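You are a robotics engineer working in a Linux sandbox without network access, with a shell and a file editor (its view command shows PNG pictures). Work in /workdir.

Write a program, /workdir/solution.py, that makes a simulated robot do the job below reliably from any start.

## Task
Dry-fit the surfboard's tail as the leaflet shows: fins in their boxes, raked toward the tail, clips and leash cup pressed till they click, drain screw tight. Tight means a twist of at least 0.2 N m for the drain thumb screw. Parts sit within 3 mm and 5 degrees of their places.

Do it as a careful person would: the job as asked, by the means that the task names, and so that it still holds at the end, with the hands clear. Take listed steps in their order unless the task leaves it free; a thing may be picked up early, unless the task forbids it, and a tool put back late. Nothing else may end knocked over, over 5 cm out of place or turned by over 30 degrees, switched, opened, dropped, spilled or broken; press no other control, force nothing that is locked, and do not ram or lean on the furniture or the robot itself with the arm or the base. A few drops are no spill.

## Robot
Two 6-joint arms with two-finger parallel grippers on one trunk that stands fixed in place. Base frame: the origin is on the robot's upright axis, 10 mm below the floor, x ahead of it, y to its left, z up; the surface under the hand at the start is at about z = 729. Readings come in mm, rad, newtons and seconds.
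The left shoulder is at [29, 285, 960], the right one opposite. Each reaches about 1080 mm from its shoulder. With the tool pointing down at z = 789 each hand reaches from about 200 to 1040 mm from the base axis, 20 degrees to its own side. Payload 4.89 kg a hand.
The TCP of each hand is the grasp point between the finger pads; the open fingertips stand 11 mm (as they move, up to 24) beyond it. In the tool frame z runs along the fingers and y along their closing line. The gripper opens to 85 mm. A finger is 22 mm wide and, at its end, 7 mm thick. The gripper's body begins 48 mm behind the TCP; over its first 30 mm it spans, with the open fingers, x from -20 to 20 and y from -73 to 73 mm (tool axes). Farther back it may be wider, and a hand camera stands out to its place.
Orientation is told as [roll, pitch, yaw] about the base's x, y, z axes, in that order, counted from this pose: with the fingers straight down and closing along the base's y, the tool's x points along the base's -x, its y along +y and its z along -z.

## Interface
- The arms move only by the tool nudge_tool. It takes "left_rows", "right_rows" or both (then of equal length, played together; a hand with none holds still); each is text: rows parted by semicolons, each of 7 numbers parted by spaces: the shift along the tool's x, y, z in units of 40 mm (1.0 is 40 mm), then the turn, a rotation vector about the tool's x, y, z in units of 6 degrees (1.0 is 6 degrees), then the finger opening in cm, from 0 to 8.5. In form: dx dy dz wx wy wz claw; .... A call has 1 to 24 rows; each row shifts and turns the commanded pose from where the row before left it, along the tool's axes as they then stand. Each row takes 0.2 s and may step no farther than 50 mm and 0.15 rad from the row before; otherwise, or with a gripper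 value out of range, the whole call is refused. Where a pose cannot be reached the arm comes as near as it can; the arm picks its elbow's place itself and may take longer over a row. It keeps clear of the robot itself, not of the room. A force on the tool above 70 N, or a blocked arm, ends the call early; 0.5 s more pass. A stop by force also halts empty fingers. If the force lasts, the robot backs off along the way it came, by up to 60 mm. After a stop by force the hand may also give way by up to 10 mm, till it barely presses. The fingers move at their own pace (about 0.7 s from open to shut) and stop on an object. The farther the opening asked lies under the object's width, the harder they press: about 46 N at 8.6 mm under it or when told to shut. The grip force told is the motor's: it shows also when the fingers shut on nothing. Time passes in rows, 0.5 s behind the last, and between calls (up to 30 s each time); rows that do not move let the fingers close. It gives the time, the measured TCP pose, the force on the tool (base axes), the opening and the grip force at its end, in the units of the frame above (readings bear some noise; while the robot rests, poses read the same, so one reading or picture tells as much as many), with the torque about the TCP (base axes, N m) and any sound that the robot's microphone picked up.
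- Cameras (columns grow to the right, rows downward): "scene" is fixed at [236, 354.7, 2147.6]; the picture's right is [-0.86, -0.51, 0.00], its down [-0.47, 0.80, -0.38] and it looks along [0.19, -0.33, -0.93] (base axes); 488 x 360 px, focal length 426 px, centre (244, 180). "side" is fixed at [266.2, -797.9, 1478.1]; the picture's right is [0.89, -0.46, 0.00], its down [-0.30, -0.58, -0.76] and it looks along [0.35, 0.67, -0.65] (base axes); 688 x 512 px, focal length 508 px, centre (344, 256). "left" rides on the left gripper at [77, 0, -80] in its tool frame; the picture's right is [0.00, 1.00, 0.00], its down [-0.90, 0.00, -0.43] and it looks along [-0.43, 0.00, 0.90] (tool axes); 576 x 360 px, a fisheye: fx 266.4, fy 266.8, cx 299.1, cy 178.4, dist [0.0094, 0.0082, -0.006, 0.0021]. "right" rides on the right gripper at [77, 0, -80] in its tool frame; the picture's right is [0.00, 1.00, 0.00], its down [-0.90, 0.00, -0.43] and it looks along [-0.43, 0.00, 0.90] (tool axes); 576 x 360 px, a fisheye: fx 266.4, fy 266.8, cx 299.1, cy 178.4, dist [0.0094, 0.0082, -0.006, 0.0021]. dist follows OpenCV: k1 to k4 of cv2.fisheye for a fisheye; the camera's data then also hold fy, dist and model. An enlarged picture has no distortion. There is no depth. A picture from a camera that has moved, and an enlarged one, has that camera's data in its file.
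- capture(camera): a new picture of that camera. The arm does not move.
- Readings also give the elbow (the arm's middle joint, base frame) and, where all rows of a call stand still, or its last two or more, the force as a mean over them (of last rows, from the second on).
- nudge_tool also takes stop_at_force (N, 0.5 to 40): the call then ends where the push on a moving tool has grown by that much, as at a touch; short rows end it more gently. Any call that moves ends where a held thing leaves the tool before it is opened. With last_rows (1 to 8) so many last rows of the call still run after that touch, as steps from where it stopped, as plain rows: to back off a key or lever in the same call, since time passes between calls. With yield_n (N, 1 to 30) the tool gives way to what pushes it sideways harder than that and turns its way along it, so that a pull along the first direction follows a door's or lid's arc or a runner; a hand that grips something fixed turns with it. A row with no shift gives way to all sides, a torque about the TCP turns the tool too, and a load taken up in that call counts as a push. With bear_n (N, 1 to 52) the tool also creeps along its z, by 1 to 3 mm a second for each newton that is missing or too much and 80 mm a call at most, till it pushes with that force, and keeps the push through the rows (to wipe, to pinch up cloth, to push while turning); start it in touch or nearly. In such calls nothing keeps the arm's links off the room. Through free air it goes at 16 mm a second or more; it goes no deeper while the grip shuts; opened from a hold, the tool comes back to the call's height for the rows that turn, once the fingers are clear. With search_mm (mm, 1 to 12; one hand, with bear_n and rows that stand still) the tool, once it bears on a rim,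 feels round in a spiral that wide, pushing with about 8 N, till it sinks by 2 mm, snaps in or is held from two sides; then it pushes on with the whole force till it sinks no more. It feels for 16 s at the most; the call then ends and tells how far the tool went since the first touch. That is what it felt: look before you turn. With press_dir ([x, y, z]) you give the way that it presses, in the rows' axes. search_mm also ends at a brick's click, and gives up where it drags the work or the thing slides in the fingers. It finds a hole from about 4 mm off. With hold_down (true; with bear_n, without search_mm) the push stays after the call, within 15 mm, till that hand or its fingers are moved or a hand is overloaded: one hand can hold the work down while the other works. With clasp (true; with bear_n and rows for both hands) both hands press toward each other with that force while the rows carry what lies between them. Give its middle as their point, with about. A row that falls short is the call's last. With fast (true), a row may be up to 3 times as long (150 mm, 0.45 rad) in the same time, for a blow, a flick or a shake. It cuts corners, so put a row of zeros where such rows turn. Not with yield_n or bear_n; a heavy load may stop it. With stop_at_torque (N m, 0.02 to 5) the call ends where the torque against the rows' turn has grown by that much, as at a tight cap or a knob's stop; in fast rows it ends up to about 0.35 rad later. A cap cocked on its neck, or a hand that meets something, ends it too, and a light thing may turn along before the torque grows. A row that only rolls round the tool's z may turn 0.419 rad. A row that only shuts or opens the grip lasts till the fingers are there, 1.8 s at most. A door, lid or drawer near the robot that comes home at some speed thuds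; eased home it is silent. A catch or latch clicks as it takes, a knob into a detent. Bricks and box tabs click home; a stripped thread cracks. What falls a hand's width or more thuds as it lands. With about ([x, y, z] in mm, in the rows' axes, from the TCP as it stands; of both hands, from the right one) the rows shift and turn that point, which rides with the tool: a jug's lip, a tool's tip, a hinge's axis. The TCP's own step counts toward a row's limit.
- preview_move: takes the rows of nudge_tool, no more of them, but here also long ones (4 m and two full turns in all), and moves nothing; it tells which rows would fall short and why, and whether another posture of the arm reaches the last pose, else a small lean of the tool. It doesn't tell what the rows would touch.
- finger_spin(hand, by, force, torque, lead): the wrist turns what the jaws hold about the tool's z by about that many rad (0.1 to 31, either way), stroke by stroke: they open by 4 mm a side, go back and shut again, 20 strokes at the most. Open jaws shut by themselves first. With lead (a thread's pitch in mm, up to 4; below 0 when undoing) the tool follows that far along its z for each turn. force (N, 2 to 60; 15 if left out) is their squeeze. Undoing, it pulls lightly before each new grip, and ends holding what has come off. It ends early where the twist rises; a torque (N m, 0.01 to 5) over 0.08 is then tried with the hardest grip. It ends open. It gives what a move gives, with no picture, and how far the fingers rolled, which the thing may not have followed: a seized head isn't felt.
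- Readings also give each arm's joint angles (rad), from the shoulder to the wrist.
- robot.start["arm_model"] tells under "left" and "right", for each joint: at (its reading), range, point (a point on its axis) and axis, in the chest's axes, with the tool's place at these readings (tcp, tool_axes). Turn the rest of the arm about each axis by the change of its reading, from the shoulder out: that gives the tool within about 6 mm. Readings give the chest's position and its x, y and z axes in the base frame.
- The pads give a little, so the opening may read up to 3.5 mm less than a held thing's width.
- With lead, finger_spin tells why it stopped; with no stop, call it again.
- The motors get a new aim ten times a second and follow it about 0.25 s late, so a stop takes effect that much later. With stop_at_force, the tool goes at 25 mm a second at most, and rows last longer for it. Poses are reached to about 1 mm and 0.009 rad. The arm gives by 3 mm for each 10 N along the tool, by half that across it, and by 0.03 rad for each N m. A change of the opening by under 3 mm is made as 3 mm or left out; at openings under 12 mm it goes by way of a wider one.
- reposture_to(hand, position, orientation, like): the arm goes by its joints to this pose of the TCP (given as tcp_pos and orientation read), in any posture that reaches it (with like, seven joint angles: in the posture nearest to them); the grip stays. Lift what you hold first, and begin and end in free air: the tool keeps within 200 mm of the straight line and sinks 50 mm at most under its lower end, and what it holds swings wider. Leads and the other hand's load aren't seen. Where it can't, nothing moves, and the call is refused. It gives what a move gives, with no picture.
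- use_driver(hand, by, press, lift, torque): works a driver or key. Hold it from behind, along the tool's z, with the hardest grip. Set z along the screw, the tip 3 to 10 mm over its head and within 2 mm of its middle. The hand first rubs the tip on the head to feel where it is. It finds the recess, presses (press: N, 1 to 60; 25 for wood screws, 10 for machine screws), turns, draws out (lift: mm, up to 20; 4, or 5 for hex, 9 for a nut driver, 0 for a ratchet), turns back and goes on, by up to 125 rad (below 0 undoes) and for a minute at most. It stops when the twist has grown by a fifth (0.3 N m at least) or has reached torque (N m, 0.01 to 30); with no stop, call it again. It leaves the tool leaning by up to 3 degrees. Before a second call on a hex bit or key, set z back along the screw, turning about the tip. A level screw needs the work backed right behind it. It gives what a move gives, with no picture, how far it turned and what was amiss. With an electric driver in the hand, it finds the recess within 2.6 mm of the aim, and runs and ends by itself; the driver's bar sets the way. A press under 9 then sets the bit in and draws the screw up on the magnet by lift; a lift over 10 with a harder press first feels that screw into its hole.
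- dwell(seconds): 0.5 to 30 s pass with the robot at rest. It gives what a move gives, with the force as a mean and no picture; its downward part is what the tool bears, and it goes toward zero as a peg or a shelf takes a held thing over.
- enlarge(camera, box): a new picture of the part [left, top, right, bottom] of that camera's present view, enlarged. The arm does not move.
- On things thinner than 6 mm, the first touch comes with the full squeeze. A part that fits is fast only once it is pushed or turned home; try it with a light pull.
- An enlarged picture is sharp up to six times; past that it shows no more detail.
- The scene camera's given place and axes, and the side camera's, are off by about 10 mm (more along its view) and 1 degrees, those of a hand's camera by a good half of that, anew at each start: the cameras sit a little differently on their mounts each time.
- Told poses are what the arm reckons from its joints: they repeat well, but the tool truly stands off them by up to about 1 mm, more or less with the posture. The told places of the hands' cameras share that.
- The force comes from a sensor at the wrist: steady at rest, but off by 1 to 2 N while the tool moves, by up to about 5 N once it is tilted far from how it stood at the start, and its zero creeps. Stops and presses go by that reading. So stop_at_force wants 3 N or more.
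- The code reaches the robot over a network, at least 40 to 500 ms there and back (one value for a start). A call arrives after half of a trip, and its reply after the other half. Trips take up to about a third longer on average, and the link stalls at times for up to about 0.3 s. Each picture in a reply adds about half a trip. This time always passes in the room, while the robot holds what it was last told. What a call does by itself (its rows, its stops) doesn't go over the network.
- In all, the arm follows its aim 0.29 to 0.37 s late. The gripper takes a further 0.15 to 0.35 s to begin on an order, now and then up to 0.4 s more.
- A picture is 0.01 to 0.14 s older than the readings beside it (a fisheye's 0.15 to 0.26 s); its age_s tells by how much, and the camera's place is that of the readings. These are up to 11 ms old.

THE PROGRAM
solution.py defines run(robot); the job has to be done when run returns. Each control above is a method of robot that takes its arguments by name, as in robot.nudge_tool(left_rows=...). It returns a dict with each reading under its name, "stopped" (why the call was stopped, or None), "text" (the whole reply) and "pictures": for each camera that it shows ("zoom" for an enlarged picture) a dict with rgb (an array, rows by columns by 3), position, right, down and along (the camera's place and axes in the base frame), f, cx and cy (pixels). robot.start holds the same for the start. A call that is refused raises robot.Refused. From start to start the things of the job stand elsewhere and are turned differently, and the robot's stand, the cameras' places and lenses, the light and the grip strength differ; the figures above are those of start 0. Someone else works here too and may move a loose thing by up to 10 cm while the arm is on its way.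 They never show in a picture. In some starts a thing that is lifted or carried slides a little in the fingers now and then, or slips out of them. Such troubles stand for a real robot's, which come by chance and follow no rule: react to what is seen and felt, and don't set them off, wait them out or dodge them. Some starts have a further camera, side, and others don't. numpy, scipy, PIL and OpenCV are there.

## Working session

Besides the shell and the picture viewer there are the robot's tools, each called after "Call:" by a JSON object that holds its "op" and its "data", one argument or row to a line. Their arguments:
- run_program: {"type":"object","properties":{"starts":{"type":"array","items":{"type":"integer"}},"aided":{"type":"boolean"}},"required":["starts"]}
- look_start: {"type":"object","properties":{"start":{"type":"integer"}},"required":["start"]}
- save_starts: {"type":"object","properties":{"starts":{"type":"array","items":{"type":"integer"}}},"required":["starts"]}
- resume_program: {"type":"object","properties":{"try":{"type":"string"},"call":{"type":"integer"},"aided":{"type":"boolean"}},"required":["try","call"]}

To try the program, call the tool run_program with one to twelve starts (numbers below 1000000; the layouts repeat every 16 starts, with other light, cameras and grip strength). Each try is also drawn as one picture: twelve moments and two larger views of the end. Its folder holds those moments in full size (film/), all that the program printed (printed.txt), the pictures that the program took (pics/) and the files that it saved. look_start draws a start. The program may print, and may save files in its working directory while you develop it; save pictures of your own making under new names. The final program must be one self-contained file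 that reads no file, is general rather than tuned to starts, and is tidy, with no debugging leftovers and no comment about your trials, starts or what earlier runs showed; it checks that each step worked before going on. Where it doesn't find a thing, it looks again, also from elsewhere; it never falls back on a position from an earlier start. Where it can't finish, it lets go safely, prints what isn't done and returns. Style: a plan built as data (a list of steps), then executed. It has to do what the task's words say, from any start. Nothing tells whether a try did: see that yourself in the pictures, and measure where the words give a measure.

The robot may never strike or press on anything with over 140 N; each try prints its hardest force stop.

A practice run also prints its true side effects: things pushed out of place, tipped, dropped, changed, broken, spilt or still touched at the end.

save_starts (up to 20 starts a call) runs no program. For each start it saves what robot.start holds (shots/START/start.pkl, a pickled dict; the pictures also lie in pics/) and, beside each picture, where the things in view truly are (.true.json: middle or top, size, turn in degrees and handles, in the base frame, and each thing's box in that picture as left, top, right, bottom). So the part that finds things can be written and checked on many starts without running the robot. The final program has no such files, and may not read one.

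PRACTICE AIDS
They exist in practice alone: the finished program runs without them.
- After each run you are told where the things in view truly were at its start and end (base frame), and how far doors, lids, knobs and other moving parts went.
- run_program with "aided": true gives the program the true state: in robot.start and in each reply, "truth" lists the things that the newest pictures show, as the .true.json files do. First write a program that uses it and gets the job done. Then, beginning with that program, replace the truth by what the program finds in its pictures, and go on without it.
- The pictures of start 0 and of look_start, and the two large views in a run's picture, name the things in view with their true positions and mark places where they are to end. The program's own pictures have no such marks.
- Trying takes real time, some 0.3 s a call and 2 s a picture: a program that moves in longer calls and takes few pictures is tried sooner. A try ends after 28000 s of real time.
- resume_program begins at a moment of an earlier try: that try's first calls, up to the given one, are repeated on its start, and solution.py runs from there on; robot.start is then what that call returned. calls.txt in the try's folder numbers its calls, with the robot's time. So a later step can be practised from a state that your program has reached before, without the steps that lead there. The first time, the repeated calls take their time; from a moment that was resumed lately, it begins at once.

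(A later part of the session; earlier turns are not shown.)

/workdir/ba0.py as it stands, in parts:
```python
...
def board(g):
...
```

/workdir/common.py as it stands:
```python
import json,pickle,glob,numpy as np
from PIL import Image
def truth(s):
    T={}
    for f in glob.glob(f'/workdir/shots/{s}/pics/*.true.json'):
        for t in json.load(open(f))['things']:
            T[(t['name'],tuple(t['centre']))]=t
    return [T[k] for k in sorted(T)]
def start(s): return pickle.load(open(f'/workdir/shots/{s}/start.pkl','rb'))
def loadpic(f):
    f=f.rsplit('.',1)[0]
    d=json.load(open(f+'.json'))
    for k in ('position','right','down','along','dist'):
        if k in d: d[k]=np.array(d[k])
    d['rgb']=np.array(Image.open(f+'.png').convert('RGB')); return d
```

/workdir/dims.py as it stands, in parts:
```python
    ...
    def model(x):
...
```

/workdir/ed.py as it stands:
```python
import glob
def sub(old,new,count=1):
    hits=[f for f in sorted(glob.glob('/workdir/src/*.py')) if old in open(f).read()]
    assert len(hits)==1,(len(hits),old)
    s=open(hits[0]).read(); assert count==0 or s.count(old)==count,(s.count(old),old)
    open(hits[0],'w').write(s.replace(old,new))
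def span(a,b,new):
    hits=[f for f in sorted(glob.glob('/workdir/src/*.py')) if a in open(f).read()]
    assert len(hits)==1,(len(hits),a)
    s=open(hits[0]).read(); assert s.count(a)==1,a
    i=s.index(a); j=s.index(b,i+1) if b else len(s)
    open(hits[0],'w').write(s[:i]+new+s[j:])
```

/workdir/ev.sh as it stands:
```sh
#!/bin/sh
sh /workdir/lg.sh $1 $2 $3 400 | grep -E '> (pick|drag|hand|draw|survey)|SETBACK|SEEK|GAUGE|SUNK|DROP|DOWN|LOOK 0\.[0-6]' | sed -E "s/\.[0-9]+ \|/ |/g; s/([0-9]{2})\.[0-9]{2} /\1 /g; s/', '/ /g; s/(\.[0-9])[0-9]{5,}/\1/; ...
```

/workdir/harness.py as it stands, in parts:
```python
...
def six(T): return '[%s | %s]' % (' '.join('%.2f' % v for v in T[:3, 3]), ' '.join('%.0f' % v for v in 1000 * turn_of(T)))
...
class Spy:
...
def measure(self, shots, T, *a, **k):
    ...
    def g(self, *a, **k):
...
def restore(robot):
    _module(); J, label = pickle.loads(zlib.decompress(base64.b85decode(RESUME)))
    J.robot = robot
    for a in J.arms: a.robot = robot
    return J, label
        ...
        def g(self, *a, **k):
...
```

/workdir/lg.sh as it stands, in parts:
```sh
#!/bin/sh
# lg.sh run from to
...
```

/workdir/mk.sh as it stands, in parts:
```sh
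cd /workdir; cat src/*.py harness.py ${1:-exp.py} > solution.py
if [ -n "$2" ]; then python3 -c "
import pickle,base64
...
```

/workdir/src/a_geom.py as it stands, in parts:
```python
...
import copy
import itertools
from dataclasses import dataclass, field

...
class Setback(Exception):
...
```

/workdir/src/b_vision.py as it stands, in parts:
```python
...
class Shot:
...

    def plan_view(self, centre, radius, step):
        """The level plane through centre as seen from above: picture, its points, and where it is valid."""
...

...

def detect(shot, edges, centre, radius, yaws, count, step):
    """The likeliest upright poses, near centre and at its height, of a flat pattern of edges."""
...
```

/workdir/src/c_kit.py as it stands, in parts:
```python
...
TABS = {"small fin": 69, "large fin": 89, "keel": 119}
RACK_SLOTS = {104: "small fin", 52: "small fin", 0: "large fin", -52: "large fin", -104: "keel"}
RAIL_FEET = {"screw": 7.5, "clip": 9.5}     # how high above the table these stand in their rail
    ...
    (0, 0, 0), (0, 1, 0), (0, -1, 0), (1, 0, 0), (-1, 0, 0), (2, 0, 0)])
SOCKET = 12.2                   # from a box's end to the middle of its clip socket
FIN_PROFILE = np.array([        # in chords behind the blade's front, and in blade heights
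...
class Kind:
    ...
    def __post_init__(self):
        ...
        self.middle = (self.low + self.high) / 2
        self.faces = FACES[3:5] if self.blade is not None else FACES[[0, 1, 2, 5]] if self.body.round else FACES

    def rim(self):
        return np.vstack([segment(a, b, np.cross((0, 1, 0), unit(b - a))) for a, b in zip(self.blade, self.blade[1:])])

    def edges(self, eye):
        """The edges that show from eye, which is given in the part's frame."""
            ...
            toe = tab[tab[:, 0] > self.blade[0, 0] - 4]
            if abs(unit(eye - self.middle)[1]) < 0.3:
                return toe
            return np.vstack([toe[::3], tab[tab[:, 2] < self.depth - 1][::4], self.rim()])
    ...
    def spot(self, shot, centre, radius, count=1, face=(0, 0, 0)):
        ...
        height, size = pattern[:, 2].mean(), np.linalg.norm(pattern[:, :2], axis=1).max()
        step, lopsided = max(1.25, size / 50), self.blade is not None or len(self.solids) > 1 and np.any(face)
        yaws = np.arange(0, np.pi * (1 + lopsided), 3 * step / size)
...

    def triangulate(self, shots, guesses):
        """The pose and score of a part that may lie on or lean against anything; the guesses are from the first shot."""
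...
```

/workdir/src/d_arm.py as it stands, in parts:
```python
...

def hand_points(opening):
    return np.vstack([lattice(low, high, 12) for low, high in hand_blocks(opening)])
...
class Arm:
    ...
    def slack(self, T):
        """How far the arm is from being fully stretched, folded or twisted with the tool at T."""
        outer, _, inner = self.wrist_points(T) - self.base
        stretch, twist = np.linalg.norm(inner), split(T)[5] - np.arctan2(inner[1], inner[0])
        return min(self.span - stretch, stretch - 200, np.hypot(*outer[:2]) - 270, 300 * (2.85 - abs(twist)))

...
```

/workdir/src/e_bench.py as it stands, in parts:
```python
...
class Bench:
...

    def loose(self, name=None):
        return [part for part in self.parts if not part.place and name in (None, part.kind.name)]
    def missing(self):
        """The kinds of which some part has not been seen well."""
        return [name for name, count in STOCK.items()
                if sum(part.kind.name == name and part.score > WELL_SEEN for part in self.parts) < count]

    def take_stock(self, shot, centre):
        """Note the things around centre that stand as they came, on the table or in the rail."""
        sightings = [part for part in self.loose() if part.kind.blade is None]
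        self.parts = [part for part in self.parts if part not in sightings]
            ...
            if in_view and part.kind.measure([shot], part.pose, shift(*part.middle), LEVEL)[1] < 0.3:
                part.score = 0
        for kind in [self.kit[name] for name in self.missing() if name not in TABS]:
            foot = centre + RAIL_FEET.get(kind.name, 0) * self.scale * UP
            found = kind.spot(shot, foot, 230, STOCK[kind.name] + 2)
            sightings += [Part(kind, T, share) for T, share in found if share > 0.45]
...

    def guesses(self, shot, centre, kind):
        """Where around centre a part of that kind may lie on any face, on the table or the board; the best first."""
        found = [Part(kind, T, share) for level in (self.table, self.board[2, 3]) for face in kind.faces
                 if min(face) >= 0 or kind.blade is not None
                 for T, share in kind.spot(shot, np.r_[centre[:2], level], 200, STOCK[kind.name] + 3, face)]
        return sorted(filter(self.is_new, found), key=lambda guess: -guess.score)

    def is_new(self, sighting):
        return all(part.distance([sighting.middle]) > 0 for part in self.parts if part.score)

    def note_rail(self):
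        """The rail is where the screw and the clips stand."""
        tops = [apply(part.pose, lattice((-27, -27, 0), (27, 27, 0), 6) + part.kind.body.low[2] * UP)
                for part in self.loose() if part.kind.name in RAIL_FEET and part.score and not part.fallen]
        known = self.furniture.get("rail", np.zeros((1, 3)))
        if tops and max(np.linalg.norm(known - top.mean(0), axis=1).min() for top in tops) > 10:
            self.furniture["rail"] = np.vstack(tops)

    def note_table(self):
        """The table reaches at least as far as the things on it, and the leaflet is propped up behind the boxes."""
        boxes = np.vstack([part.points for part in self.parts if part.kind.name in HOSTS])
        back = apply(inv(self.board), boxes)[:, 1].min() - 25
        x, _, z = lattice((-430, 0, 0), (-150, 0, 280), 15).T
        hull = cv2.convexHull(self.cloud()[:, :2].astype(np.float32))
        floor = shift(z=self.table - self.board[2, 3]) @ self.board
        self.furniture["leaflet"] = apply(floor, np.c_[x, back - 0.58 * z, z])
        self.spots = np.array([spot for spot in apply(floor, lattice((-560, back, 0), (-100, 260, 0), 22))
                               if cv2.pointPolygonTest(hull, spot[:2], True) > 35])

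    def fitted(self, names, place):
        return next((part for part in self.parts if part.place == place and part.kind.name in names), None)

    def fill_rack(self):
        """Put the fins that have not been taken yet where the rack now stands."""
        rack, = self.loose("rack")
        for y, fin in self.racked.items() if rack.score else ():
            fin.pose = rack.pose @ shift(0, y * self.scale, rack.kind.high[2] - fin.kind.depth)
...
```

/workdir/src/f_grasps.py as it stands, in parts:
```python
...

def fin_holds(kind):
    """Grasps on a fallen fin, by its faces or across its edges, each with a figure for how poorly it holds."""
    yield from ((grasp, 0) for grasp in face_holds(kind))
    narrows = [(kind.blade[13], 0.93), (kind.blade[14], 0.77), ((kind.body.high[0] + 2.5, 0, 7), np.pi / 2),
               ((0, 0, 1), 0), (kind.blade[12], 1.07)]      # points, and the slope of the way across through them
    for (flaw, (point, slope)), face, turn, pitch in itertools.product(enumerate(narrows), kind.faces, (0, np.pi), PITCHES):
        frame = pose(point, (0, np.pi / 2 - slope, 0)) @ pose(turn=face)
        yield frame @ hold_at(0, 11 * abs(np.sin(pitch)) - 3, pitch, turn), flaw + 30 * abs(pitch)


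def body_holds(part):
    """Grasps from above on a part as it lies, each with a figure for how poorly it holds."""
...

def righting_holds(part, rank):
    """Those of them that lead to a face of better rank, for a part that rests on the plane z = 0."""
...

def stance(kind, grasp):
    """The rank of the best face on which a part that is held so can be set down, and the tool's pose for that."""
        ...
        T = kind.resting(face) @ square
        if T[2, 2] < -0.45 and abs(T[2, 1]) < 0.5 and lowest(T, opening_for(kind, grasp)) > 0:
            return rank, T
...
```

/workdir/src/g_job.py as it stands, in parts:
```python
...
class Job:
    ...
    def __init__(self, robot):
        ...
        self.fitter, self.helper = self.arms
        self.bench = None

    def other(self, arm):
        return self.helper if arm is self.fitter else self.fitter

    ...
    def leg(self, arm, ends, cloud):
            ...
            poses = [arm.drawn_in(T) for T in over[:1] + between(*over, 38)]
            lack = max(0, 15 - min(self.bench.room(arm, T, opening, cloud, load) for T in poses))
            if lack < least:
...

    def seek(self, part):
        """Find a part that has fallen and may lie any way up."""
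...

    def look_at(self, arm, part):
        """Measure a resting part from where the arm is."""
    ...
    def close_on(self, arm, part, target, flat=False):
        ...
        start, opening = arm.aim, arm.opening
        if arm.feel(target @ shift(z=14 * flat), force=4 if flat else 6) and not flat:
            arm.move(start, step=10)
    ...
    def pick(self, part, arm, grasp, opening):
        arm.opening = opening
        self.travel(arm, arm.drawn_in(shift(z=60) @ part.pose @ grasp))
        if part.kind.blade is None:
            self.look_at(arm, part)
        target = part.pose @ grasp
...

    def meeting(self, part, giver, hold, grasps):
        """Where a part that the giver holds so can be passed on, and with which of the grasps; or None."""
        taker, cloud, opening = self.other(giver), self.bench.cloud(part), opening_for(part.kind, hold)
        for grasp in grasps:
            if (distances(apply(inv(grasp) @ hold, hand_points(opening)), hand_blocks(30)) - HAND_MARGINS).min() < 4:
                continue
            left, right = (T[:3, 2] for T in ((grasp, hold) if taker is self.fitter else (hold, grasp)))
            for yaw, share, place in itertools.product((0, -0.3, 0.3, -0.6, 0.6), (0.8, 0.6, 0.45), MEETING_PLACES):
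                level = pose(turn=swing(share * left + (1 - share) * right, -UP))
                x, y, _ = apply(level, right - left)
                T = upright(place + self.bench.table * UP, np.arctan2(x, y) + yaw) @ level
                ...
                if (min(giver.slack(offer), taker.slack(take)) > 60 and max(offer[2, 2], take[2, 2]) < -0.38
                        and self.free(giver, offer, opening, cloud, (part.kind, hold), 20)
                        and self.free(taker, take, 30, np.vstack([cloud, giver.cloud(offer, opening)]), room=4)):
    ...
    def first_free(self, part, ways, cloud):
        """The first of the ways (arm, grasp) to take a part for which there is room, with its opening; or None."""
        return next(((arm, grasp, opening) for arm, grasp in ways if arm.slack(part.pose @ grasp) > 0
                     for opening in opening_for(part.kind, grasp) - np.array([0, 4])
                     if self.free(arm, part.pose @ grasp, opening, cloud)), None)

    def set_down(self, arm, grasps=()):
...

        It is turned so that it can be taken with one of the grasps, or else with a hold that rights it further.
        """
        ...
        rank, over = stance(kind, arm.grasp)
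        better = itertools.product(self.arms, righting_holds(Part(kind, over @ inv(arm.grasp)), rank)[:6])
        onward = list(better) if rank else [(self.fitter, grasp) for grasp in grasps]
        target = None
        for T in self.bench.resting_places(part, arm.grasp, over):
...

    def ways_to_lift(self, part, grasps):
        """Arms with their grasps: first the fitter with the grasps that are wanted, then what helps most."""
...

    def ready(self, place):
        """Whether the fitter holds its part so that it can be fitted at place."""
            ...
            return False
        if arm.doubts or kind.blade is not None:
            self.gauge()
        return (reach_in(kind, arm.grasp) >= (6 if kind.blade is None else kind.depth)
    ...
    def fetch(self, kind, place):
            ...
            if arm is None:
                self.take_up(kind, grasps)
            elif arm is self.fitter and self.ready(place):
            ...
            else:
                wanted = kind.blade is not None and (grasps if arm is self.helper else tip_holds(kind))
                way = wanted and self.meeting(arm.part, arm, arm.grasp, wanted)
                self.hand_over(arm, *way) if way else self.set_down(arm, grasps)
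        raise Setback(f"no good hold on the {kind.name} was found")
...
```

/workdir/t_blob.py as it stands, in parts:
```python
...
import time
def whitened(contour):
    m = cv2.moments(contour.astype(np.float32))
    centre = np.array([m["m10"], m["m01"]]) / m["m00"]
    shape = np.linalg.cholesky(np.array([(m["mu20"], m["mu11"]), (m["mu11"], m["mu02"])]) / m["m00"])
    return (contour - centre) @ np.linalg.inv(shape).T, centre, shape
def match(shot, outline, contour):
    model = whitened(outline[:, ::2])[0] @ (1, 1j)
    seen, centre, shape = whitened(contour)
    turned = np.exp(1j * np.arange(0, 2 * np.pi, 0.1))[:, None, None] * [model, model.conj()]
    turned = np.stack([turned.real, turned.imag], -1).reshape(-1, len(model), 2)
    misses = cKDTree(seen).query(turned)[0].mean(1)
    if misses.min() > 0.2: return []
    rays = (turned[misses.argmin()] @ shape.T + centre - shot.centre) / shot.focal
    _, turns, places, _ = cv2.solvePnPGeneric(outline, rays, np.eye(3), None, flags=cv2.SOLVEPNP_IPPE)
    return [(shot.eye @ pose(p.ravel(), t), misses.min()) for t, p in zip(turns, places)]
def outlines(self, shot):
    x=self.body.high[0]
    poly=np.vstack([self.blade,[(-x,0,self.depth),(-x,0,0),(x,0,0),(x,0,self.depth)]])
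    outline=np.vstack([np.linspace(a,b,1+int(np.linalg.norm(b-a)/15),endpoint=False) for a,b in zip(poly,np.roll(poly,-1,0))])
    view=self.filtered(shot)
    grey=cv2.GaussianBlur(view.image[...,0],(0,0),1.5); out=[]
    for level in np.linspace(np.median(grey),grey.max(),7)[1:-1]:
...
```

```bash
cd /workdir && cat > /tmp/e1.py <<'E'
exec(open('/workdir/ed.py').read())
# ---- vision: patches and flat shapes
sub('''    def plan_view(self, centre, radius, step):''','''    def patches(self):
        """The contours of the large bright patches."""
        grey = cv2.GaussianBlur(self.image.mean(2), (0, 0), 1.5)
        for level in np.linspace(np.median(grey), grey.max(), 8)[1:-1]:
            contours, _ = cv2.findContours((grey > level).astype(np.uint8), cv2.RETR_EXTERNAL, cv2.CHAIN_APPROX_NONE)
            yield from (contour[:, 0] for contour in contours if 0.005 < cv2.contourArea(contour) / self.focal.prod() < 0.5)

    def plan_view(self, centre, radius, step):''')
sub('''def detect(shot, edges,''','''def whitened(contour):
    """A closed contour made equally wide in all directions, and the centre and stretch that undo this."""
    m = cv2.moments(contour.astype(np.float32))
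    centre = np.array([m["m10"], m["m01"]]) / m["m00"]
    stretch = np.linalg.cholesky(np.array([(m["mu20"], m["mu11"]), (m["mu11"], m["mu02"])]) / m["m00"])
    return (contour - centre) @ np.linalg.inv(stretch).T, centre, stretch


def match(shot, outline, contour):
    """The poses in which a closed outline in the plane y = 0 looks like the contour in the picture."""
    model, (seen, centre, stretch) = whitened(outline[:, ::2])[0] @ (1, 1j), whitened(contour)
    turned = np.exp(1j * np.arange(0, 2 * np.pi, 0.1))[:, None, None] * [model, model.conj()]
    turned = np.stack([turned.real, turned.imag], -1).reshape(-1, len(model), 2)
    misses = cKDTree(seen).query(turned)[0].mean(1)
    rays = (turned[misses.argmin()] @ stretch.T + centre - shot.centre) / shot.focal
    _, turns, places, _ = cv2.solvePnPGeneric(outline, rays, np.eye(3), None, flags=cv2.SOLVEPNP_IPPE)
    return [shot.eye @ pose(place.ravel(), turn) for turn, place in zip(turns, places)
            if misses.min() < 0.2 and np.isfinite([turn, place]).all()]


def detect(shot, edges,''')
# ---- kit
sub('''SOCKET = 12.2 ''','''PROPPED = {"clip": [(0, 0.77, 0)], "screw": [(0, 0.96, 0)]}     # these can also rest aslant, on shank and head
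SOCKET = 12.2 ''')
sub('''FACES[3:5] if self.blade is not None else FACES[[0, 1, 2, 5]]''','''FACES[[0, 3, 4]] if self.blade is not None else FACES[[0, 1, 2, 5]]''')
sub('''        return np.vstack([segment(a, b, np.cross((0, 1, 0), unit(b - a))) for a, b in zip(self.blade, self.blade[1:])])
''','''        rim = np.vstack([segment(a, b, np.cross((0, 1, 0), unit(b - a))) for a, b in zip(self.blade, self.blade[1:])])
        rim[:, :3] += 0.5 * rim[:, 6:9]
        return rim
''')
sub('''self.blade is not None or len(self.solids) > 1 and np.any(face)''','''len(self.solids) > 1 and np.any(face)''')
sub('''    def triangulate(self, shots, guesses):''','''    def spot_fins(self, shot):
        """Poses and scores of such fins, however they lie, from the shapes of the patches of their colour."""
        view, x, found = self.filtered(shot), self.body.high[0], []
        ring = np.vstack([self.blade, [(-x, 0, self.depth), (-x, 0, 0), (x, 0, 0), (x, 0, self.depth)], self.blade[0]])
        outline = np.vstack([np.linspace(a, b, 1 + int(np.linalg.norm(b - a) / 15), endpoint=False)
                             for a, b in zip(ring, ring[1:])])
        for T in (T for patch in view.patches() for T in match(shot, outline, patch)):
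            if self.colour_share(shot, T) > 0.6:
                T, share = self.measure([view], T, shift(*apply(T, self.middle)), (20, 20, 20, 0.3, 0.3, 0.3), (14, 8, 4, 2, 1))
                if self.broadside(apply(inv(T), shot.eye[:3, 3])):
                    found.append((T, share * shot.shows(apply(T, outline)).mean()))
        return found

    def triangulate(self, shots, guesses):''')
sub('''            if abs(unit(eye - self.middle)[1]) < 0.3:
''','''            if not self.broadside(eye):
''')
sub('''    def edges(self, eye):''','''    def broadside(self, eye):
        return abs(unit(eye - self.middle)[1]) > 0.3

    def edges(self, eye):''')
# ---- arm
sub('''        outer, _, inner = self.wrist_points(T) - self.base
''','''        outer, _, inner = wrist = self.wrist_points(T) - self.base
''')
sub('''        return min(self.span - stretch, stretch - 200, np.hypot(*outer[:2]) - 270, 300 * (2.85 - abs(twist)))''',
'''        across = np.hypot(wrist[:, 0], wrist[:, 1] + 2 * self.base[1]).min()        # from the other shoulder
        return min(self.span - stretch, stretch - 200, np.hypot(*outer[:2]) - 270, across - 290, 300 * (2.85 - abs(twist)))''')
# ---- bench
sub('''    def loose(self, name=None):''','''    def search_views(self, focus):
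        """Lookouts with slants: from the side, an upright fin shows its face and the board hides less."""
        views = itertools.product(self.lookouts(focus), (np.zeros(2), 0.6 * self.board[:2, 0], -0.6 * self.board[:2, 1]))
        return sorted(views, key=lambda view: np.linalg.norm((view[0] - focus)[:2]) * (1 + 2 * view[1].any()))

    def floor(self, point):
        """The height of the board's top where the point lies over the board, else that of the table."""
        x, y, z = apply(inv(self.board), point) / self.scale
        return self.board[2, 3] if abs(y) < np.interp(x, *BOARD_OUTLINE.T, left=0) and z > -30 else self.table

    def loose(self, name=None):''')
sub('''if sum(part.kind.name == name and part.score > WELL_SEEN for part in self.parts) < count]''',
    '''if sum(part.kind.name == name and (part.score > WELL_SEEN or part.fallen) for part in self.parts) < count]''')
sub('''        """The kinds of which some part has not been seen well."""''','''        """The kinds of which some part that should stand as it came has not been seen well."""''')
sub('''        sightings = [part for part in self.loose() if part.kind.blade is None]''','''        sightings = [part for part in self.loose() if part.kind.blade is None and not part.fallen]''')
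span('''    def guesses(self, shot, centre, kind):''','''    def note_rail(self):''','''    def guesses(self, shot, centre, kind):
        """Where around centre a part of that kind may lie, any way up; the best first."""
        if kind.blade is not None:
            found = kind.spot_fins(shot)
        else:
            faces = [face for face in (*kind.faces, *PROPPED.get(kind.name, ())) if min(face) >= 0]
            found = [(T, share) for level, face in itertools.product((self.table, self.board[2, 3]), faces)
                     for T, share in kind.spot(shot, np.r_[centre[:2], level], 200, STOCK[kind.name] + 3, face)
                     if self.floor(apply(T, kind.middle)) == level]
        return sorted(filter(self.is_new, (Part(kind, *fit) for fit in found)), key=lambda guess: -guess.score)

    def is_new(self, sighting):
        """Whether a sighting is neither a part that is known nor sunk, other than upright, into what it lies on."""
        sunk = self.floor(sighting.middle) - sighting.points[:, 2].min()
        return ((sunk < max(4, sighting.kind.high[0]) or tilt_of(sighting.pose) < 0.3)
                and all(part.distance([sighting.middle]) > (15 if part.kind is sighting.kind and part.kind.name in TABS else 0)
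                        for part in self.parts if part.score))

    def note_found(self, part, T, place):
        """Note where a lost part is; it may have dropped into its seat at place, or back into the rack."""
        kind, (rack,) = part.kind, self.loose("rack")
        part.pose, part.score, part.fallen = T, 1.0, True

        def stands_in(mouth):
            foot = inv(mouth) @ T
            turn = wrap(yaw_of(foot), np.pi if kind.blade is None else 2 * np.pi) * (kind.name not in UNKEYED)
            return np.hypot(*foot[:2, 3]) < 5 and foot[2, 3] < -4 and tilt_of(foot) < 0.25 and abs(turn) < 0.06

        mouth, _ = self.seat(kind, place)
        if stands_in(mouth):
            part.pose, part.place = mouth @ shift(z=-kind.depth), place
        for y, name in RACK_SLOTS.items():
            if name == kind.name and y not in self.racked and stands_in(rack.pose @ shift(0, y * self.scale, rack.kind.high[2])):
                self.racked[y], part.fallen = part, False

''')
sub('''sunk < max(4, sighting.kind.high[0])''','''sunk < (4 if sighting.kind.body.round else 60)''')
# ---- grasps
span('''def fin_holds(kind):''','''def body_holds(part):''','''def fin_holds(kind):
    """Grasps on a fallen fin, by its faces or across the toe of its tab, each with a figure for how poorly it holds."""
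    yield from ((grasp, 0) for grasp in face_holds(kind))
    toe = shift(kind.body.high[0] - 8.5, 0, kind.depth / 2)
    for face, pitch, way in itertools.product(kind.faces[1:], (0, 0.15, -0.2, -0.4, -0.6), (0, np.pi)):
        yield toe @ pose(turn=face) @ hold_at(0, 0, pitch) @ pose((11, 0, 0), way * UP), 10 + 10 * abs(pitch)


''')
# ---- job
sub('''        self.bench = None

''','''        self.bench = None
        self.misses = []        # tool poses at which a part could not be taken

''')
sub('''            lack = max(0, 15 - min(self.bench.room(arm, T, opening, cloud, load) for T in poses))''',
'''            lack = max(0, *(15 - self.bench.room(arm, T, opening, cloud, load) for T in poses))
            lack += 100 * (min(map(arm.slack, poses)) < 0)''')
span('''    def seek(self, part):''','''    def look_at(self, arm, part):''','''    def examine(self, guesses, first):
        """Look from two more sides at what the first shot seems to show; returns its pose, or None."""
        best, shots = guesses[0], [first]
        across = unit(max(best.pose[:2, 2], best.pose[:2, 1] / 2, key=np.linalg.norm))
        for slant in (0.55, -0.55):
            arm = self.look_down(best.middle, 200 + best.kind.high[0], slant * across)
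            shots.append(arm.shoot(padded(best.points, 25), self.bench.cloud()))
        T, score = best.kind.triangulate(shots, [guess.pose for guess in guesses[:8]])
        note('SEEK', best.kind.name, '%.2f' % score, T is not None and six(T), ['%.2f' % g.score for g in guesses[:3]])  #DBG
        return T if score > (0.65 if best.kind.blade is None else 0.5) and self.bench.is_new(Part(best.kind, T)) else None

    def seek(self, part, place):
        """Find a part that has fallen on its way to place and may lie any way up."""
        bench, tried = self.bench, []
        for point, slant in bench.search_views(part.middle):
            first = self.look_down(point, 370, slant).shoot(screen=bench.screen())
            guesses = bench.guesses(first, point, part.kind)
            fresh = (guess for guess in guesses if guess.score > max(
                (old.score + 0.1 for old in tried if old.distance([guess.middle]) < 15), default=0.25))
            for best in itertools.islice(fresh, 3):
                tried.append(best)
                T = self.examine([guess for guess in guesses if best.distance([guess.middle]) < 15], first)
                if T is not None:
                    bench.note_found(part, T, place)
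                    return bench.take_stock(first, point)

    def find(self, kind, place=None):
        """The loose parts of that kind, after a new look for those that have gone missing."""
        bench = self.bench
        for lost in [part for part in bench.loose(kind.name) if not part.score and not part.fallen][:1]:
            self.survey(lost.middle)
            for part in bench.loose(kind.name) if place else ():
                if part.score <= WELL_SEEN or gap(part.pose, lost.pose)[0] < 6:     # not moved, so it lies some other way
                    part.write_off()
        for part in bench.loose(kind.name) if place else ():
            if not part.score:
                self.seek(part, place)
        parts = [part for part in bench.loose(kind.name) if part.score]
        if not parts or place and bench.fitted([kind.name], place):
            raise Setback(f"no loose {kind.name} was found")
        return [part for part in parts if part.fallen] or parts

''')
sub('''        arm.opening = opening
        self.travel(arm, arm.drawn_in(shift(z=60) @ part.pose @ grasp))
''','''        arm.opening = opening
        self.misses.append(part.pose @ grasp)
        self.travel(arm, arm.drawn_in(shift(z=60) @ part.pose @ grasp))
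''')
sub('''            part.score = 0
            raise
        arm.rise(15, 5)''','''            part.score = 0
            raise
        self.misses.pop()
        arm.rise(15, 5)''')
sub('''target @ shift(z=14 * flat)''','''target @ shift(z=15 * flat)''')
sub('''            if (distances(apply(inv(grasp) @ hold, hand_points(opening)), hand_blocks(30)) - HAND_MARGINS).min() < 4:''',
    '''            if (distances(apply(inv(grasp) @ hold, hand), hand_blocks(30)) - HAND_MARGINS).min() < 4:''')
sub('''opening_for(part.kind, hold)
        for grasp in grasps:''','''opening_for(part.kind, hold)
        hand = np.vstack([hand_points(opening), hand_points(opening - 8)])
        for grasp in grasps:''')
sub('''        return next(((arm, grasp, opening) for arm, grasp in ways if arm.slack(part.pose @ grasp) > 0
''','''        return next(((arm, grasp, opening) for arm, grasp in ways if arm.slack(part.pose @ grasp) > 0
                     and not any(far < 8 and angle < 0.1 for far, angle in (gap(part.pose @ grasp, T) for T in self.misses))
''')
sub('''        It is turned so that it can be taken with one of the grasps, or else with a hold that rights it further.''',
    '''        It is turned so that one of the grasps can be had next, or else a hold that rights it further.''')
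sub('''        better = itertools.product(self.arms, righting_holds(Part(kind, over @ inv(arm.grasp)), rank)[:6])
        onward = list(better) if rank else [(self.fitter, grasp) for grasp in grasps]
''','''        resting = Part(kind, over @ inv(arm.grasp))
        onward = (list(itertools.islice(self.direct_ways(resting, grasps, cloud), len(grasps)))
                  or list(itertools.product(self.arms, righting_holds(resting, rank)[:6])))
''')
span('''    def ways_to_lift(self, part, grasps):''','''    def ready(self, place):''','''    def direct_ways(self, part, grasps, cloud):
        """Ways (arm, grasp) to take a part that give the fitter one of the grasps, at once or by a hand-over."""
        kind = part.kind
        overhead = 12 * (kind.name in RAIL_FEET)        # a hidden shank is best judged from over its head
        for grasp in sorted(grasps, key=lambda grasp: awkwardness(part.pose @ grasp) + overhead * abs(grasp[2, 0] - 0.34)):
            if clears_floor(part, grasp):
                yield self.fitter, grasp
        for hold in lifting_holds(part) if kind.name not in HOSTS else ():
            if clears_floor(part, hold) and self.meeting(kind, self.helper, hold, grasps, cloud):
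                yield self.helper, hold

    def take_up(self, kind, place, grasps):
        parts = sorted(self.find(kind, place), key=lambda part: np.linalg.norm(part.middle - self.fitter.base))
        if parts[-1] in self.bench.racked.values():
            return self.draw_fin(parts[-1])
        for direct, part in itertools.product((True, False), parts):
            cloud = self.bench.cloud(part)
            way = self.first_free(part, self.direct_ways(part, grasps, cloud) if direct else
                                  ((arm, hold) for hold in lifting_holds(part) for arm in self.arms), cloud)
            if way:
                return self.pick(part, *way)
        self.drag(parts[0])

''')
sub('''self.take_up(kind, grasps)''','''self.take_up(kind, place, grasps)''')
sub('''                wanted = kind.blade is not None and (grasps if arm is self.helper else tip_holds(kind))
                way = wanted and self.meeting(arm.part, arm, arm.grasp, wanted)
''','''                wanted = grasps if arm is self.helper else tip_holds(kind) if kind.name in TABS else ()
                way = (kind.name not in HOSTS and arm.doubts < 2
                       and self.meeting(kind, arm, arm.grasp, wanted, self.bench.cloud(arm.part)))
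''')
sub('''    def meeting(self, part, giver, hold, grasps):''','''    def meeting(self, kind, giver, hold, grasps, cloud):''')
sub('''        taker, cloud, opening = self.other(giver), self.bench.cloud(part), opening_for(part.kind, hold)''','''        taker, opening = self.other(giver), opening_for(kind, hold)''')
sub('''cloud, (part.kind, hold), 20)''','''cloud, (kind, hold), 20)''')
span('''def righting_holds(part, rank):''','''def stance(kind, grasp):''','''def clears_floor(part, grasp):
    """Whether the hand comes from above and stays over the part's lowest point."""
    T = part.pose @ grasp
    return T[2, 2] < -0.4 and lowest(T, opening_for(part.kind, grasp)) > part.points[:, 2].min()


def righting_holds(part, rank):
    """Those of the lifting holds that lead to a face of better rank."""
    return [grasp for grasp in lifting_holds(part) if stance(part.kind, grasp)[0] < rank and clears_floor(part, grasp)]


''')
sub('''        if T[2, 2] < -0.45 and abs(T[2, 1]) < 0.5 and lowest''','''        steep = 0.8 if kind.name not in HOSTS and not rank else 0.45    # a narrow foot is only let go from above
        if T[2, 2] < -steep and abs(T[2, 1]) < 0.5 and lowest''')
sub('''        if arm.doubts or kind.blade is not None:
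''','''        if arm.doubts or kind.name in TABS or kind.name in RAIL_FEET and arm.part.fallen:
''')
E
python3 /tmp/e1.py && cat t_plan.py
```

```text
exec(open('/workdir/show.py').read())
import time
note=lambda *a:None; six=lambda T:''
class Dry(Job):
    def travel(self,arm,T,alone=True): arm.aim=T
    def find(self,kind): return [self.p]
    def gauge(self): pass
    def pick(self,part,arm,grasp,opening):
        arm.part,arm.grasp=part,grasp; v=split(part.pose@grasp); self.o.append('pick%s(l%.2f r%.2f y%.1f)'%(arm.hand[0],np.hypot(*v[3:5]),(part.pose@grasp)[2,1],v[5]))
    def hand_over(self,giver,T,grasp):
        t=self.other(giver); t.part,t.grasp,giver.part=giver.part,grasp,None
        a,b=split(T@giver.grasp),split(T@grasp); self.o.append('pass(l%.2f y%.1f/l%.2f y%.1f)'%(np.hypot(*a[3:5]),a[5],np.hypot(*b[3:5]),b[5]))
    def let_go(self,arm):
        p=arm.part; p.pose=shift(z=-25)@arm.aim@inv(arm.grasp); arm.part=None; self.o.append('down(%d %.0f %.0f)'%(stance(p.kind,arm.grasp)[0],*p.middle[:2]))
Arm.feel=lambda *a,**k:0; Arm.move=lambda *a,**k:0
def dry(J,p,place):
    J.__class__=Dry; J.p=p; J.o=[]; t0=time.time(); keep=p.pose
    try: J.fetch(p.kind,place)
    except Setback as e: J.o.append('!!'+str(e))
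    for a in J.arms: a.part=None
    p.pose=keep
    return '%.0fs '%(time.time()-t0)+' '.join(J.o)
if __name__=='__main__' and 't_plan' in sys.argv[0]:
  run=sys.argv[1]; J=renew(job_at(run)); b=J.bench; b.note_table(); print(len(b.spots)); done=set(); rng=np.random.default_rng(0)
  for _,name,place,fin in PLAN[2:]:
    p=b.loose(name)[0]; k=p.kind
    if name not in done:
        done.add(name); b.racked={y:f for y,f in b.racked.items() if f is not p}
        for i,face in enumerate(k.faces):
            t=cKDTree(b.cloud(p)[:,:2]); spot=b.spots[t.query(b.spots[:,:2])[0].argmax()]
            p.pose=upright(spot,rng.uniform(0,6.3))@k.resting(face); print(name,i,dry(J,p,place))
    p.pose=b.seat(k,place)[0]@shift(z=-k.depth); p.place=place
```

```bash
cd /workdir && python3 - <<'E'
s=open('t_plan.py').read()
s=s.replace("def find(self,kind)","def find(self,kind,place=None)").replace("J.o=[];","J.o=[]; J.misses=[];")
s=s.replace("for i,face in enumerate(k.faces):","for i,face in enumerate([*k.faces,*PROPPED.get(name,())]*1) if name in sys.argv[2:] else ():")
open('t_plan.py','w').write(s)
s=open('harness.py').read()
s=s.replace("    J.robot = robot\n","    J.robot = robot; J.misses = getattr(J, 'misses', [])\n    kit = make_kit(J.bench.scale); J.bench.kit = kit\n    for p in J.bench.parts + list(J.bench.racked.values()): p.kind = kit[p.kind.name]\n")
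open('harness.py','w').write(s)
E
grep -n "def renew" -A6 dev.py; time python3 t_plan.py 035_start4 cup screw keel 'small fin' clip
```

```text
35:def renew(J):
36-    """an old checkpoint's job with the present kit"""
37-    o=J.bench; b=Bench(o.board,o.scale); b.parts=[]; b.racked={}
38-    for p in o.parts:
39-        q=Part(b.kit[p.kind.name],p.pose,p.score,p.place); b.parts.append(q)
40-        for y,f in o.racked.items():
41-            if f is p: b.racked[y]=q
Still running in the background as job /tmp/bash_jobs.1000/36be7a0011b5 (pid 8112).
```

```bash
cd /workdir && cat /tmp/bash_jobs.1000/36be7a0011b5/stdout; kill -- -$(cat /tmp/bash_jobs.1000/36be7a0011b5/pid); nproc; timeout 200 python3 -u -m cProfile -s cumtime t_plan.py 035_start4 cup screw | head -40 | cut -c1-170
```

```text
35:def renew(J):
36-    """an old checkpoint's job with the present kit"""
37-    o=J.bench; b=Bench(o.board,o.scale); b.parts=[]; b.racked={}
38-    for p in o.parts:
39-        q=Part(b.kit[p.kind.name],p.pose,p.score,p.place); b.parts.append(q)
40-        for y,f in o.racked.items():
41-            if f is p: b.racked[y]=q
2
434
cup 0 0s pickl(l0.00 r0.00 y0.9)
cup 1 4s pickl(l0.00 r0.00 y1.7) down(1 681 -42) pickl(l1.05 r-0.00 y0.8)
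cup 2 1s pickr(l0.78 r-0.00 y0.3) down(0 681 -42) pickl(l0.00 r-0.00 y-0.0)
cup 3 3s pickr(l0.78 r-0.00 y-0.7) down(1 681 -42) pickl(l0.78 r-0.00 y-1.6) down(0 681 -42) pickl(l0.00 r-0.00 y0.8)
screw 0 1s pickl(l0.35 r0.00 y-0.4)
```

```bash
cd /workdir && python3 - <<'E'
exec(open('/workdir/ed.py').read())
sub('''RACK_SLOTS = {''','''PASSABLE = ("clip", *TABS)      # these have room for the fingers of both hands
RACK_SLOTS = {''')
sub('''lifting_holds(part) if kind.name not in HOSTS else ():''','''lifting_holds(part) if kind.name in PASSABLE else ():''')
sub('''way = (kind.name not in HOSTS and arm.doubts < 2''','''way = (kind.name in PASSABLE and arm.doubts < 2''')
sub('''            if (distances(apply(inv(grasp) @ hold, hand), hand_blocks(30)) - HAND_MARGINS).min() < 4:
                continue
            left, right = (T[:3, 2] for T in ((grasp, hold) if taker is self.fitter else (hold, grasp)))
''','''            left, right = (T[:3, 2] for T in ((grasp, hold) if taker is self.fitter else (hold, grasp)))
            if abs(left @ right) > 0.7 or min(distances(apply(inv(grasp) @ hold, hand), hand_blocks(30)) - HAND_MARGINS) < 4:
                continue
''')
E
timeout 400 python3 -u t_plan.py 035_start4 screw keel 'small fin' clip | cut -c1-220
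```

```text
434
screw 0 1s pickl(l0.35 r0.00 y-0.7)
screw 1 3s pickl(l0.00 r0.00 y1.7) down(1 681 -42) pickl(l1.05 r-0.00 y0.8)
screw 2 9s pickl(l0.00 r0.00 y-1.3) down(1 678 -20) pickl(l1.05 r-0.02 y-2.4) down(0 681 -42) pickl(l0.35 r0.00 y-0.3)
screw 3 3s pickr(l0.78 r-0.00 y-0.7) down(1 678 -20) pickl(l1.05 r-0.00 y0.8)
screw 4 1s pickl(l0.61 r0.00 y2.0)
keel 0 0s pickr(l0.34 r-0.00 y-0.5) pass(l0.70 y1.6/l0.16 y-1.6)
keel 1 0s pickr(l0.00 r0.00 y0.7) pass(l0.98 y-0.2/l0.59 y-0.0)
keel 2 0s pickr(l0.00 r0.00 y-1.7) pass(l0.98 y0.5/l0.59 y-2.8)
small fin 0 0s pickl(l0.22 r0.00 y0.3)
small fin 1 10s pickr(l0.00 r0.00 y-0.4) down(1 678 -20) pickl(l0.00 r0.00 y-0.8) pass(l0.59 y0.4/l0.98 y2.5) pass(l1.05 y-1.6/l0.22 y-1.6)
small fin 2 0s pickl(l0.00 r0.00 y-1.1) pass(l0.59 y2.1/l0.98 y-0.0) pass(l1.05 y-1.6/l0.22 y-1.6)
clip 0 5s pickr(l0.00 r0.00 y0.0) down(0 659 -45) pickl(l0.35 r0.00 y-0.8)
clip 1 11s pickr(l1.05 r0.00 y-0.9) down(0 659 -45) pickl(l0.35 r-0.00 y-0.8)
clip 2 23s pickr(l0.00 r0.00 y-1.4) down(2 678 -20) pickl(l1.05 r-0.00 y-2.4)
clip 3 8s pickr(l0.40 r0.00 y-0.1) pass(l0.84 y-1.6/l1.14 y-0.0)
clip 4 8s pickr(l0.40 r0.00 y-0.5) pass(l0.84 y-1.3/l1.14 y-2.8)
clip 5 24s pickr(l0.78 r-0.00 y-0.8) down(2 504 134) pickl(l1.05 r-0.00 y-0.8)
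clip 6 0s pickl(l0.25 r0.00 y0.3)
```

```bash
cd /workdir && python3 - <<'E'
exec(open('/workdir/ed.py').read())
sub('''        for hold in lifting_holds(part) if kind.name in PASSABLE else ():
            if clears_floor(part, hold) and self.meeting(kind, self.helper, hold, grasps, cloud):
                yield self.helper, hold
''','''        for arm, hold in itertools.product(self.arms[::-1], lifting_holds(part) if kind.name in PASSABLE else ()):
            if clears_floor(part, hold) and self.meeting(kind, arm, hold, grasps, cloud):
                yield arm, hold
''')
sub('''at once or by a hand-over''','''at once or by hand-overs''')
sub('''                wanted = grasps if arm is self.helper else tip_holds(kind) if kind.name in TABS else ()
''','')
sub('''arm.grasp, wanted, self''','''arm.grasp, grasps, self''')
sub('''        """Where a part that the giver holds so can be passed on, and with which of the grasps; or None."""
''','''        """Where and with which grasp a part that the giver holds so can be taken over; or None.

        The fitter takes it with one of the grasps.  The helper only takes a fin, by its tip, to give it back.
        """
        if giver is self.fitter:
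            grasps = tip_holds(kind) if kind.name in TABS else ()
''')
sub('''def hand_points(opening):''','''@functools.lru_cache
def hand_points(opening):''')
sub('''import itertools
''','''import functools
import itertools
''')
E
grep STEP runs/035_start4/log.txt | grep -E "STEP (10|11|15)" | head -4; grep STEP runs/035_start3/log.txt | grep -E "STEP (10|15)" | head -1; grep -h "STEP 10" runs/033_start{1,7,8,13}/log.txt;  grep -h "STEP 15" runs/033_start{1,7,8,13}/log.txt
(cat drop.py; echo "STOP=15; SEED=1; snap_after('pick','hand_over','drag')") > d2.py; sh mk.sh d2.py 033_start1 $(grep -h "STEP 10" runs/033_start1/log.txt | head -1 | cut -d' ' -f1)
```

```text
638 STEP 10 ('fit', 'keel', 'middle', 'inspect')
662 STEP 10 ('fit', 'keel', 'middle', 'inspect')
678 STEP 10 ('fit', 'keel', 'middle', 'inspect')
696 STEP 10 ('fit', 'keel', 'middle', 'inspect')
430 STEP 10 ('fit', 'keel', 'middle', 'inspect')
255 STEP 10 ('fit', 'keel', 'middle', 'inspect')
362 STEP 10 ('fit', 'keel', 'middle', 'inspect')
294 STEP 10 ('fit', 'keel', 'middle', 'inspect')
255 STEP 10 ('fit', 'keel', 'middle', 'inspect')
307 STEP 10 ('fit', 'keel', 'middle', 'inspect')
533 STEP 15 ('fit', 'clip', 'front left', 'click')
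487 STEP 15 ('fit', 'clip', 'front left', 'click')
436 STEP 15 ('fit', 'clip', 'front left', 'click')
490 STEP 15 ('fit', 'clip', 'front left', 'click')
```

Call:
{"op": "resume_program", "data": {
  "try": "033_start1",
  "call": 362
}}

```text
start 1: the program ran to its end; ended at 3653 s after 1221 calls; force stops 0; side effects: tail fin0 on the floor; picture: runs/036_start1/film.png
truly, at the start (base frame, mm): long fin box middle [738.0, -63.0, 722.0], turned -93.0 degrees; keel fin middle [871.0, -329.0, 804.0], turned 104.0 degrees; short fin box middle [614.0, -121.0, 722.0], turned -94.0 degrees; small side fin middle [673.0, -378.0, 776.0], turned 104.0 degrees; short fin box middle [849.0, -85.0, 722.0], turned -86.0 degrees; small side fin middle [722.0, -366.0, 776.0], turned 104.0 degrees; medium fin box middle [791.0, -50.0, 722.0], turned -91.0 degrees; large side fin middle [772.0, -355.0, 786.0], turned 104.0 degrees; medium fin box middle [681.0, -20.0, 722.0], turned -98.0 degrees; large side fin middle [821.0, -343.0, 786.0], turned 104.0 degrees; drain collar middle [599.0, 6.0, 722.0], turned -61.0 degrees; lock clip middle [487.0, -374.0, 732.0], turned -98.0 degrees; lock clip middle [493.0, -326.0, 732.0], turned -98.0 degrees; lock clip middle [499.0, -277.0, 732.0], turned -98.0 degrees; lock clip middle [506.0, -228.0, 732.0], turned -98.0 degrees; lock clip middle [512.0, -180.0, 732.0], turned -98.0 degrees
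truly, at the end (base frame, mm): long fin box middle [689.0, 234.0, 781.0], turned -91.0 degrees; keel fin middle [-827.0, 619.0, -7.0], turned 53.0 degrees; short fin box middle [580.0, 221.0, 781.0], turned -91.0 degrees; small side fin middle [705.0, -152.0, 763.0], turned 135.0 degrees; short fin box middle [797.0, 217.0, 781.0], turned -91.0 degrees; small side fin middle [679.0, -57.0, 713.0], turned 161.0 degrees; medium fin box middle [853.0, 368.0, 781.0], turned -91.0 degrees; large side fin middle [529.0, 345.0, 842.0], turned 89.0 degrees; medium fin box middle [529.0, 374.0, 781.0], turned -91.0 degrees; large side fin middle [852.0, 340.0, 842.0], turned 89.0 degrees; drain collar middle [691.0, 410.0, 781.0], turned 7.0 degrees; lock clip middle [487.0, -374.0, 732.0], turned -98.0 degrees; lock clip middle [493.0, -326.0, 732.0], turned -98.0 degrees; lock clip middle [499.0, -277.0, 732.0], turned -98.0 degrees; lock clip middle [506.0, -228.0, 732.0], turned -98.0 degrees; lock clip middle [512.0, -180.0, 732.0], turned -98.0 degrees
FAILED 255 600 10 the right arm cannot reach that far
FAILED 856 1018 13 the small fin has shifted in the fingers
FAILED 1024 1469 14 the small fin has shifted in the fingers
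```

```bash
cd /workdir && grep -h "STEP 10" runs/033_start1/log.txt; tail -2 solution.py | cut -c1-50;  sh ev.sh 036_start1 0 2000 | head -90
```

```text
255 STEP 10 ('fit', 'keel', 'middle', 'inspect')
362 STEP 10 ('fit', 'keel', 'middle', 'inspect')
RESUME = b'c%00=d0<r48TTIr6x>j(iUu6iy2fEx4XbkvFcCv
CALL[0] = 255
255 > draw_fin keel [863 -301 724 | -2 -4 1814]
268 ! the fingers did not close on the keel
268 > draw_fin keel [863 -301 723 | -26 -34 1813]
276 ! the fingers did not close on the keel
358 ! the right arm cannot reach that far
442 ! the right arm cannot reach that far
520 ! the right arm cannot reach that far
600 ! the right arm cannot reach that far
601 > draw_fin large fin [813 -313 723 | 19 23 1812]
609 > hand_over right [700 -150 760 | 1 -0 1573] [-0.10 -0.00 55 | -3123 0 345]
610 DROP large fin [699 -150 823 | -5 -2 1574]
621 SEEK large fin 0.84 [701 -158 714 | 1242 456 574] ['0.92 0.92 0.86']
621 > pick large fin [701 -158 714 | 1242 456 574] left [42 25 7 | -161 2143 -2143] 31.4
631 > hand_over left [640 0.00 880 | 757 931 1] [-83 0.00 98 | 2718 -0 1575]
640 > hand_over right [700 -150 760 | 1 -1 1571] [-0.10 -0.00 55 | -3123 0 345]
654 GAUGE 0.82 [2.02 0.09 2 | 3 2 -2]
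668 SUNK 15.4 of 13.8
672 > draw_fin large fin [764 -325 724 | 2 -2 1814]
680 > hand_over right [700 -150 760 | 1 -1 1571] [-0.10 -0.00 55 | -3123 0 345]
681 DROP large fin [701 -148 765 | -2 -5 1570]
691 SEEK large fin 0.87 [695 -182 714 | -1260 -1195 1168] ['0.95 0.90 0.88']
691 > pick large fin [695 -182 714 | -1260 -1195 1168] right [46 -24 7 | -1571 0 0] 35.4
698 DOWN 2 True [742 -77 734 | 2218 2222 -8]
708 SEEK large fin 0.85 [750 -121 714 | -1235 -1223 1213] ['0.92 0.92 0.79']
708 > pick large fin [750 -121 714 | -1235 -1223 1213] right [46 -24 7 | -1571 0 0] 35.4
715 > hand_over right [700 -150 820 | -550 -302 350] [-0.10 -0.00 55 | -3123 0 345]
730 GAUGE 0.86 [1.11 0.99 2 | 9 10 -6]
740 SUNK 3.8 of 13.8
746 GAUGE 0.84 [1.29 1.92 0 | -1 41 -1]
759 SUNK 5.6 of 13.8
765 GAUGE 0.83 [1.26 1.20 -0 | 8 71 -4]
777 SUNK 3.7 of 13.8
781 GAUGE 0.86 [1.24 0.94 0 | 8 67 -2]
795 SUNK 4.3 of 13.8
801 GAUGE 0.84 [1.38 0.94 -0 | 9 60 -1]
814 SUNK 2.6 of 13.8
820 GAUGE 0.89 [0.45 0.61 0 | 1 44 5]
830 SUNK 6.9 of 13.8
836 GAUGE 0.88 [0.30 1.11 0 | 1 138 -11]
850 SUNK 14.7 of 13.8
856 > draw_fin small fin [715 -338 724 | 3 -7 1815]
865 > hand_over right [700 -150 760 | 1 -1 1571] [-3.97 -0.00 52 | -3123 0 345]
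866 DROP small fin [704 -212 784 | -3 -1 1654]
878 SEEK small fin 0.90 [706 -303 740 | 419 -161 1711] ['0.87 0.59 0.58']
878 > pick small fin [706 -303 740 | 419 -161 1711] right [-95 0.00 107 | 2914 -0 1175] 20.0
884 > hand_over right [700 -150 760 | 30 -30 1571] [-3.97 -0.00 52 | -3123 0 345]
896 GAUGE 0.87 [-0.46 1.89 11 | -4 22 13]
899 ! the small fin has shifted in the fingers
903 GAUGE 0.88 [0.04 1.78 0 | -3 1 8]
911 SUNK 9.7 of 13.8
915 GAUGE 0.83 [1.09 1.47 -2 | 1 141 13]
915 ! the small fin has swung in the fingers
916 DOWN 0 True [674 -139 768 | 539 2710 -105]
933 SEEK small fin 0.81 [676 -140 709 | -8 -2 2752] ['0.96 0.96 0.96']
933 > pick small fin [676 -140 709 | -8 -2 2752] left [-3.97 -0.00 52 | -3123 0 345] 20.0
946 GAUGE 0.87 [0.77 3.08 3 | -0 -7 9]
949 ! the small fin has shifted in the fingers
955 GAUGE 0.85 [0.19 1.64 -0 | -2 -2 7]
964 SUNK 4.7 of 13.8
969 GAUGE 0.87 [2.70 2.80 0 | -2 41 19]
976 SUNK 9.1 of 13.8
982 GAUGE 0.86 [2.32 2.85 0 | 1 144 12]
982 ! the small fin has swung in the fingers
983 DOWN 0 True [677 -140 762 | 537 2699 -107]
999 SEEK small fin 0.84 [677 -140 709 | -13 -5 2750] ['0.95 0.95 0.95']
999 > pick small fin [677 -140 709 | -13 -5 2750] left [-3.97 -0.00 52 | -3123 0 345] 20.0
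1013 GAUGE 0.86 [2.13 3.04 2 | 3 4 12]
1017 ! the small fin has shifted in the fingers
1018 DOWN 0 False [683 -143 764 | 570 2865 -64]
1024 > draw_fin small fin [665 -350 724 | 5 -9 1815]
1031 > hand_over right [700 -150 760 | 1 -1 1571] [-3.97 -0.00 52 | -3123 0 345]
1043 GAUGE 0.87 [2.21 1.25 3 | 4 -15 8]
1046 DROP small fin [670 -1.07 804 | -17 9 1567]
1057 SEEK small fin 0.86 [679 -134 714 | 424 2025 1945] ['0.96 0.95 0.94']
1057 > pick small fin [679 -134 714 | 424 2025 1945] left [36 24 7 | 1571 -0 0] 35.1
1068 > hand_over left [700 -50 820 | 1117 649 -2] [-73 0.00 78 | 2718 -0 1575]
1079 > hand_over right [700 -150 760 | 1 -1 1571] [-3.97 -0.00 52 | -3123 0 345]
1094 GAUGE 0.86 [1.16 0.96 0 | -6 6 10]
1098 ! the small fin has shifted in the fingers
1104 GAUGE 0.88 [-0.09 2.73 1 | 3 0 12]
1114 SUNK 10.0 of 13.8
1120 GAUGE 0.86 [3.09 3.29 -0 | 1 147 15]
1130 SUNK 3.7 of 13.8
1135 GAUGE 0.88 [2.09 2.46 0 | 2 65 14]
1135 ! the small fin has swung in the fingers
1136 DOWN 0 True [683 -130 761 | 1044 2519 -232]
1151 SEEK small fin 0.81 [659 -14 714 | -1197 -1246 1230] ['0.97 0.97 0.97']
1151 > pick small fin [659 -14 714 | -1197 -1246 1230] left [36 -24 7 | -1571 0 0] 35.1
1160 > hand_over left [700 -150 820 | -1215 -1121 2094] [-73 0.00 78 | 2718 -0 1575]
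1168 > hand_over right [700 -150 760 | 0 -2 1566] [-3.97 -0.00 52 | -3123 0 345]
```

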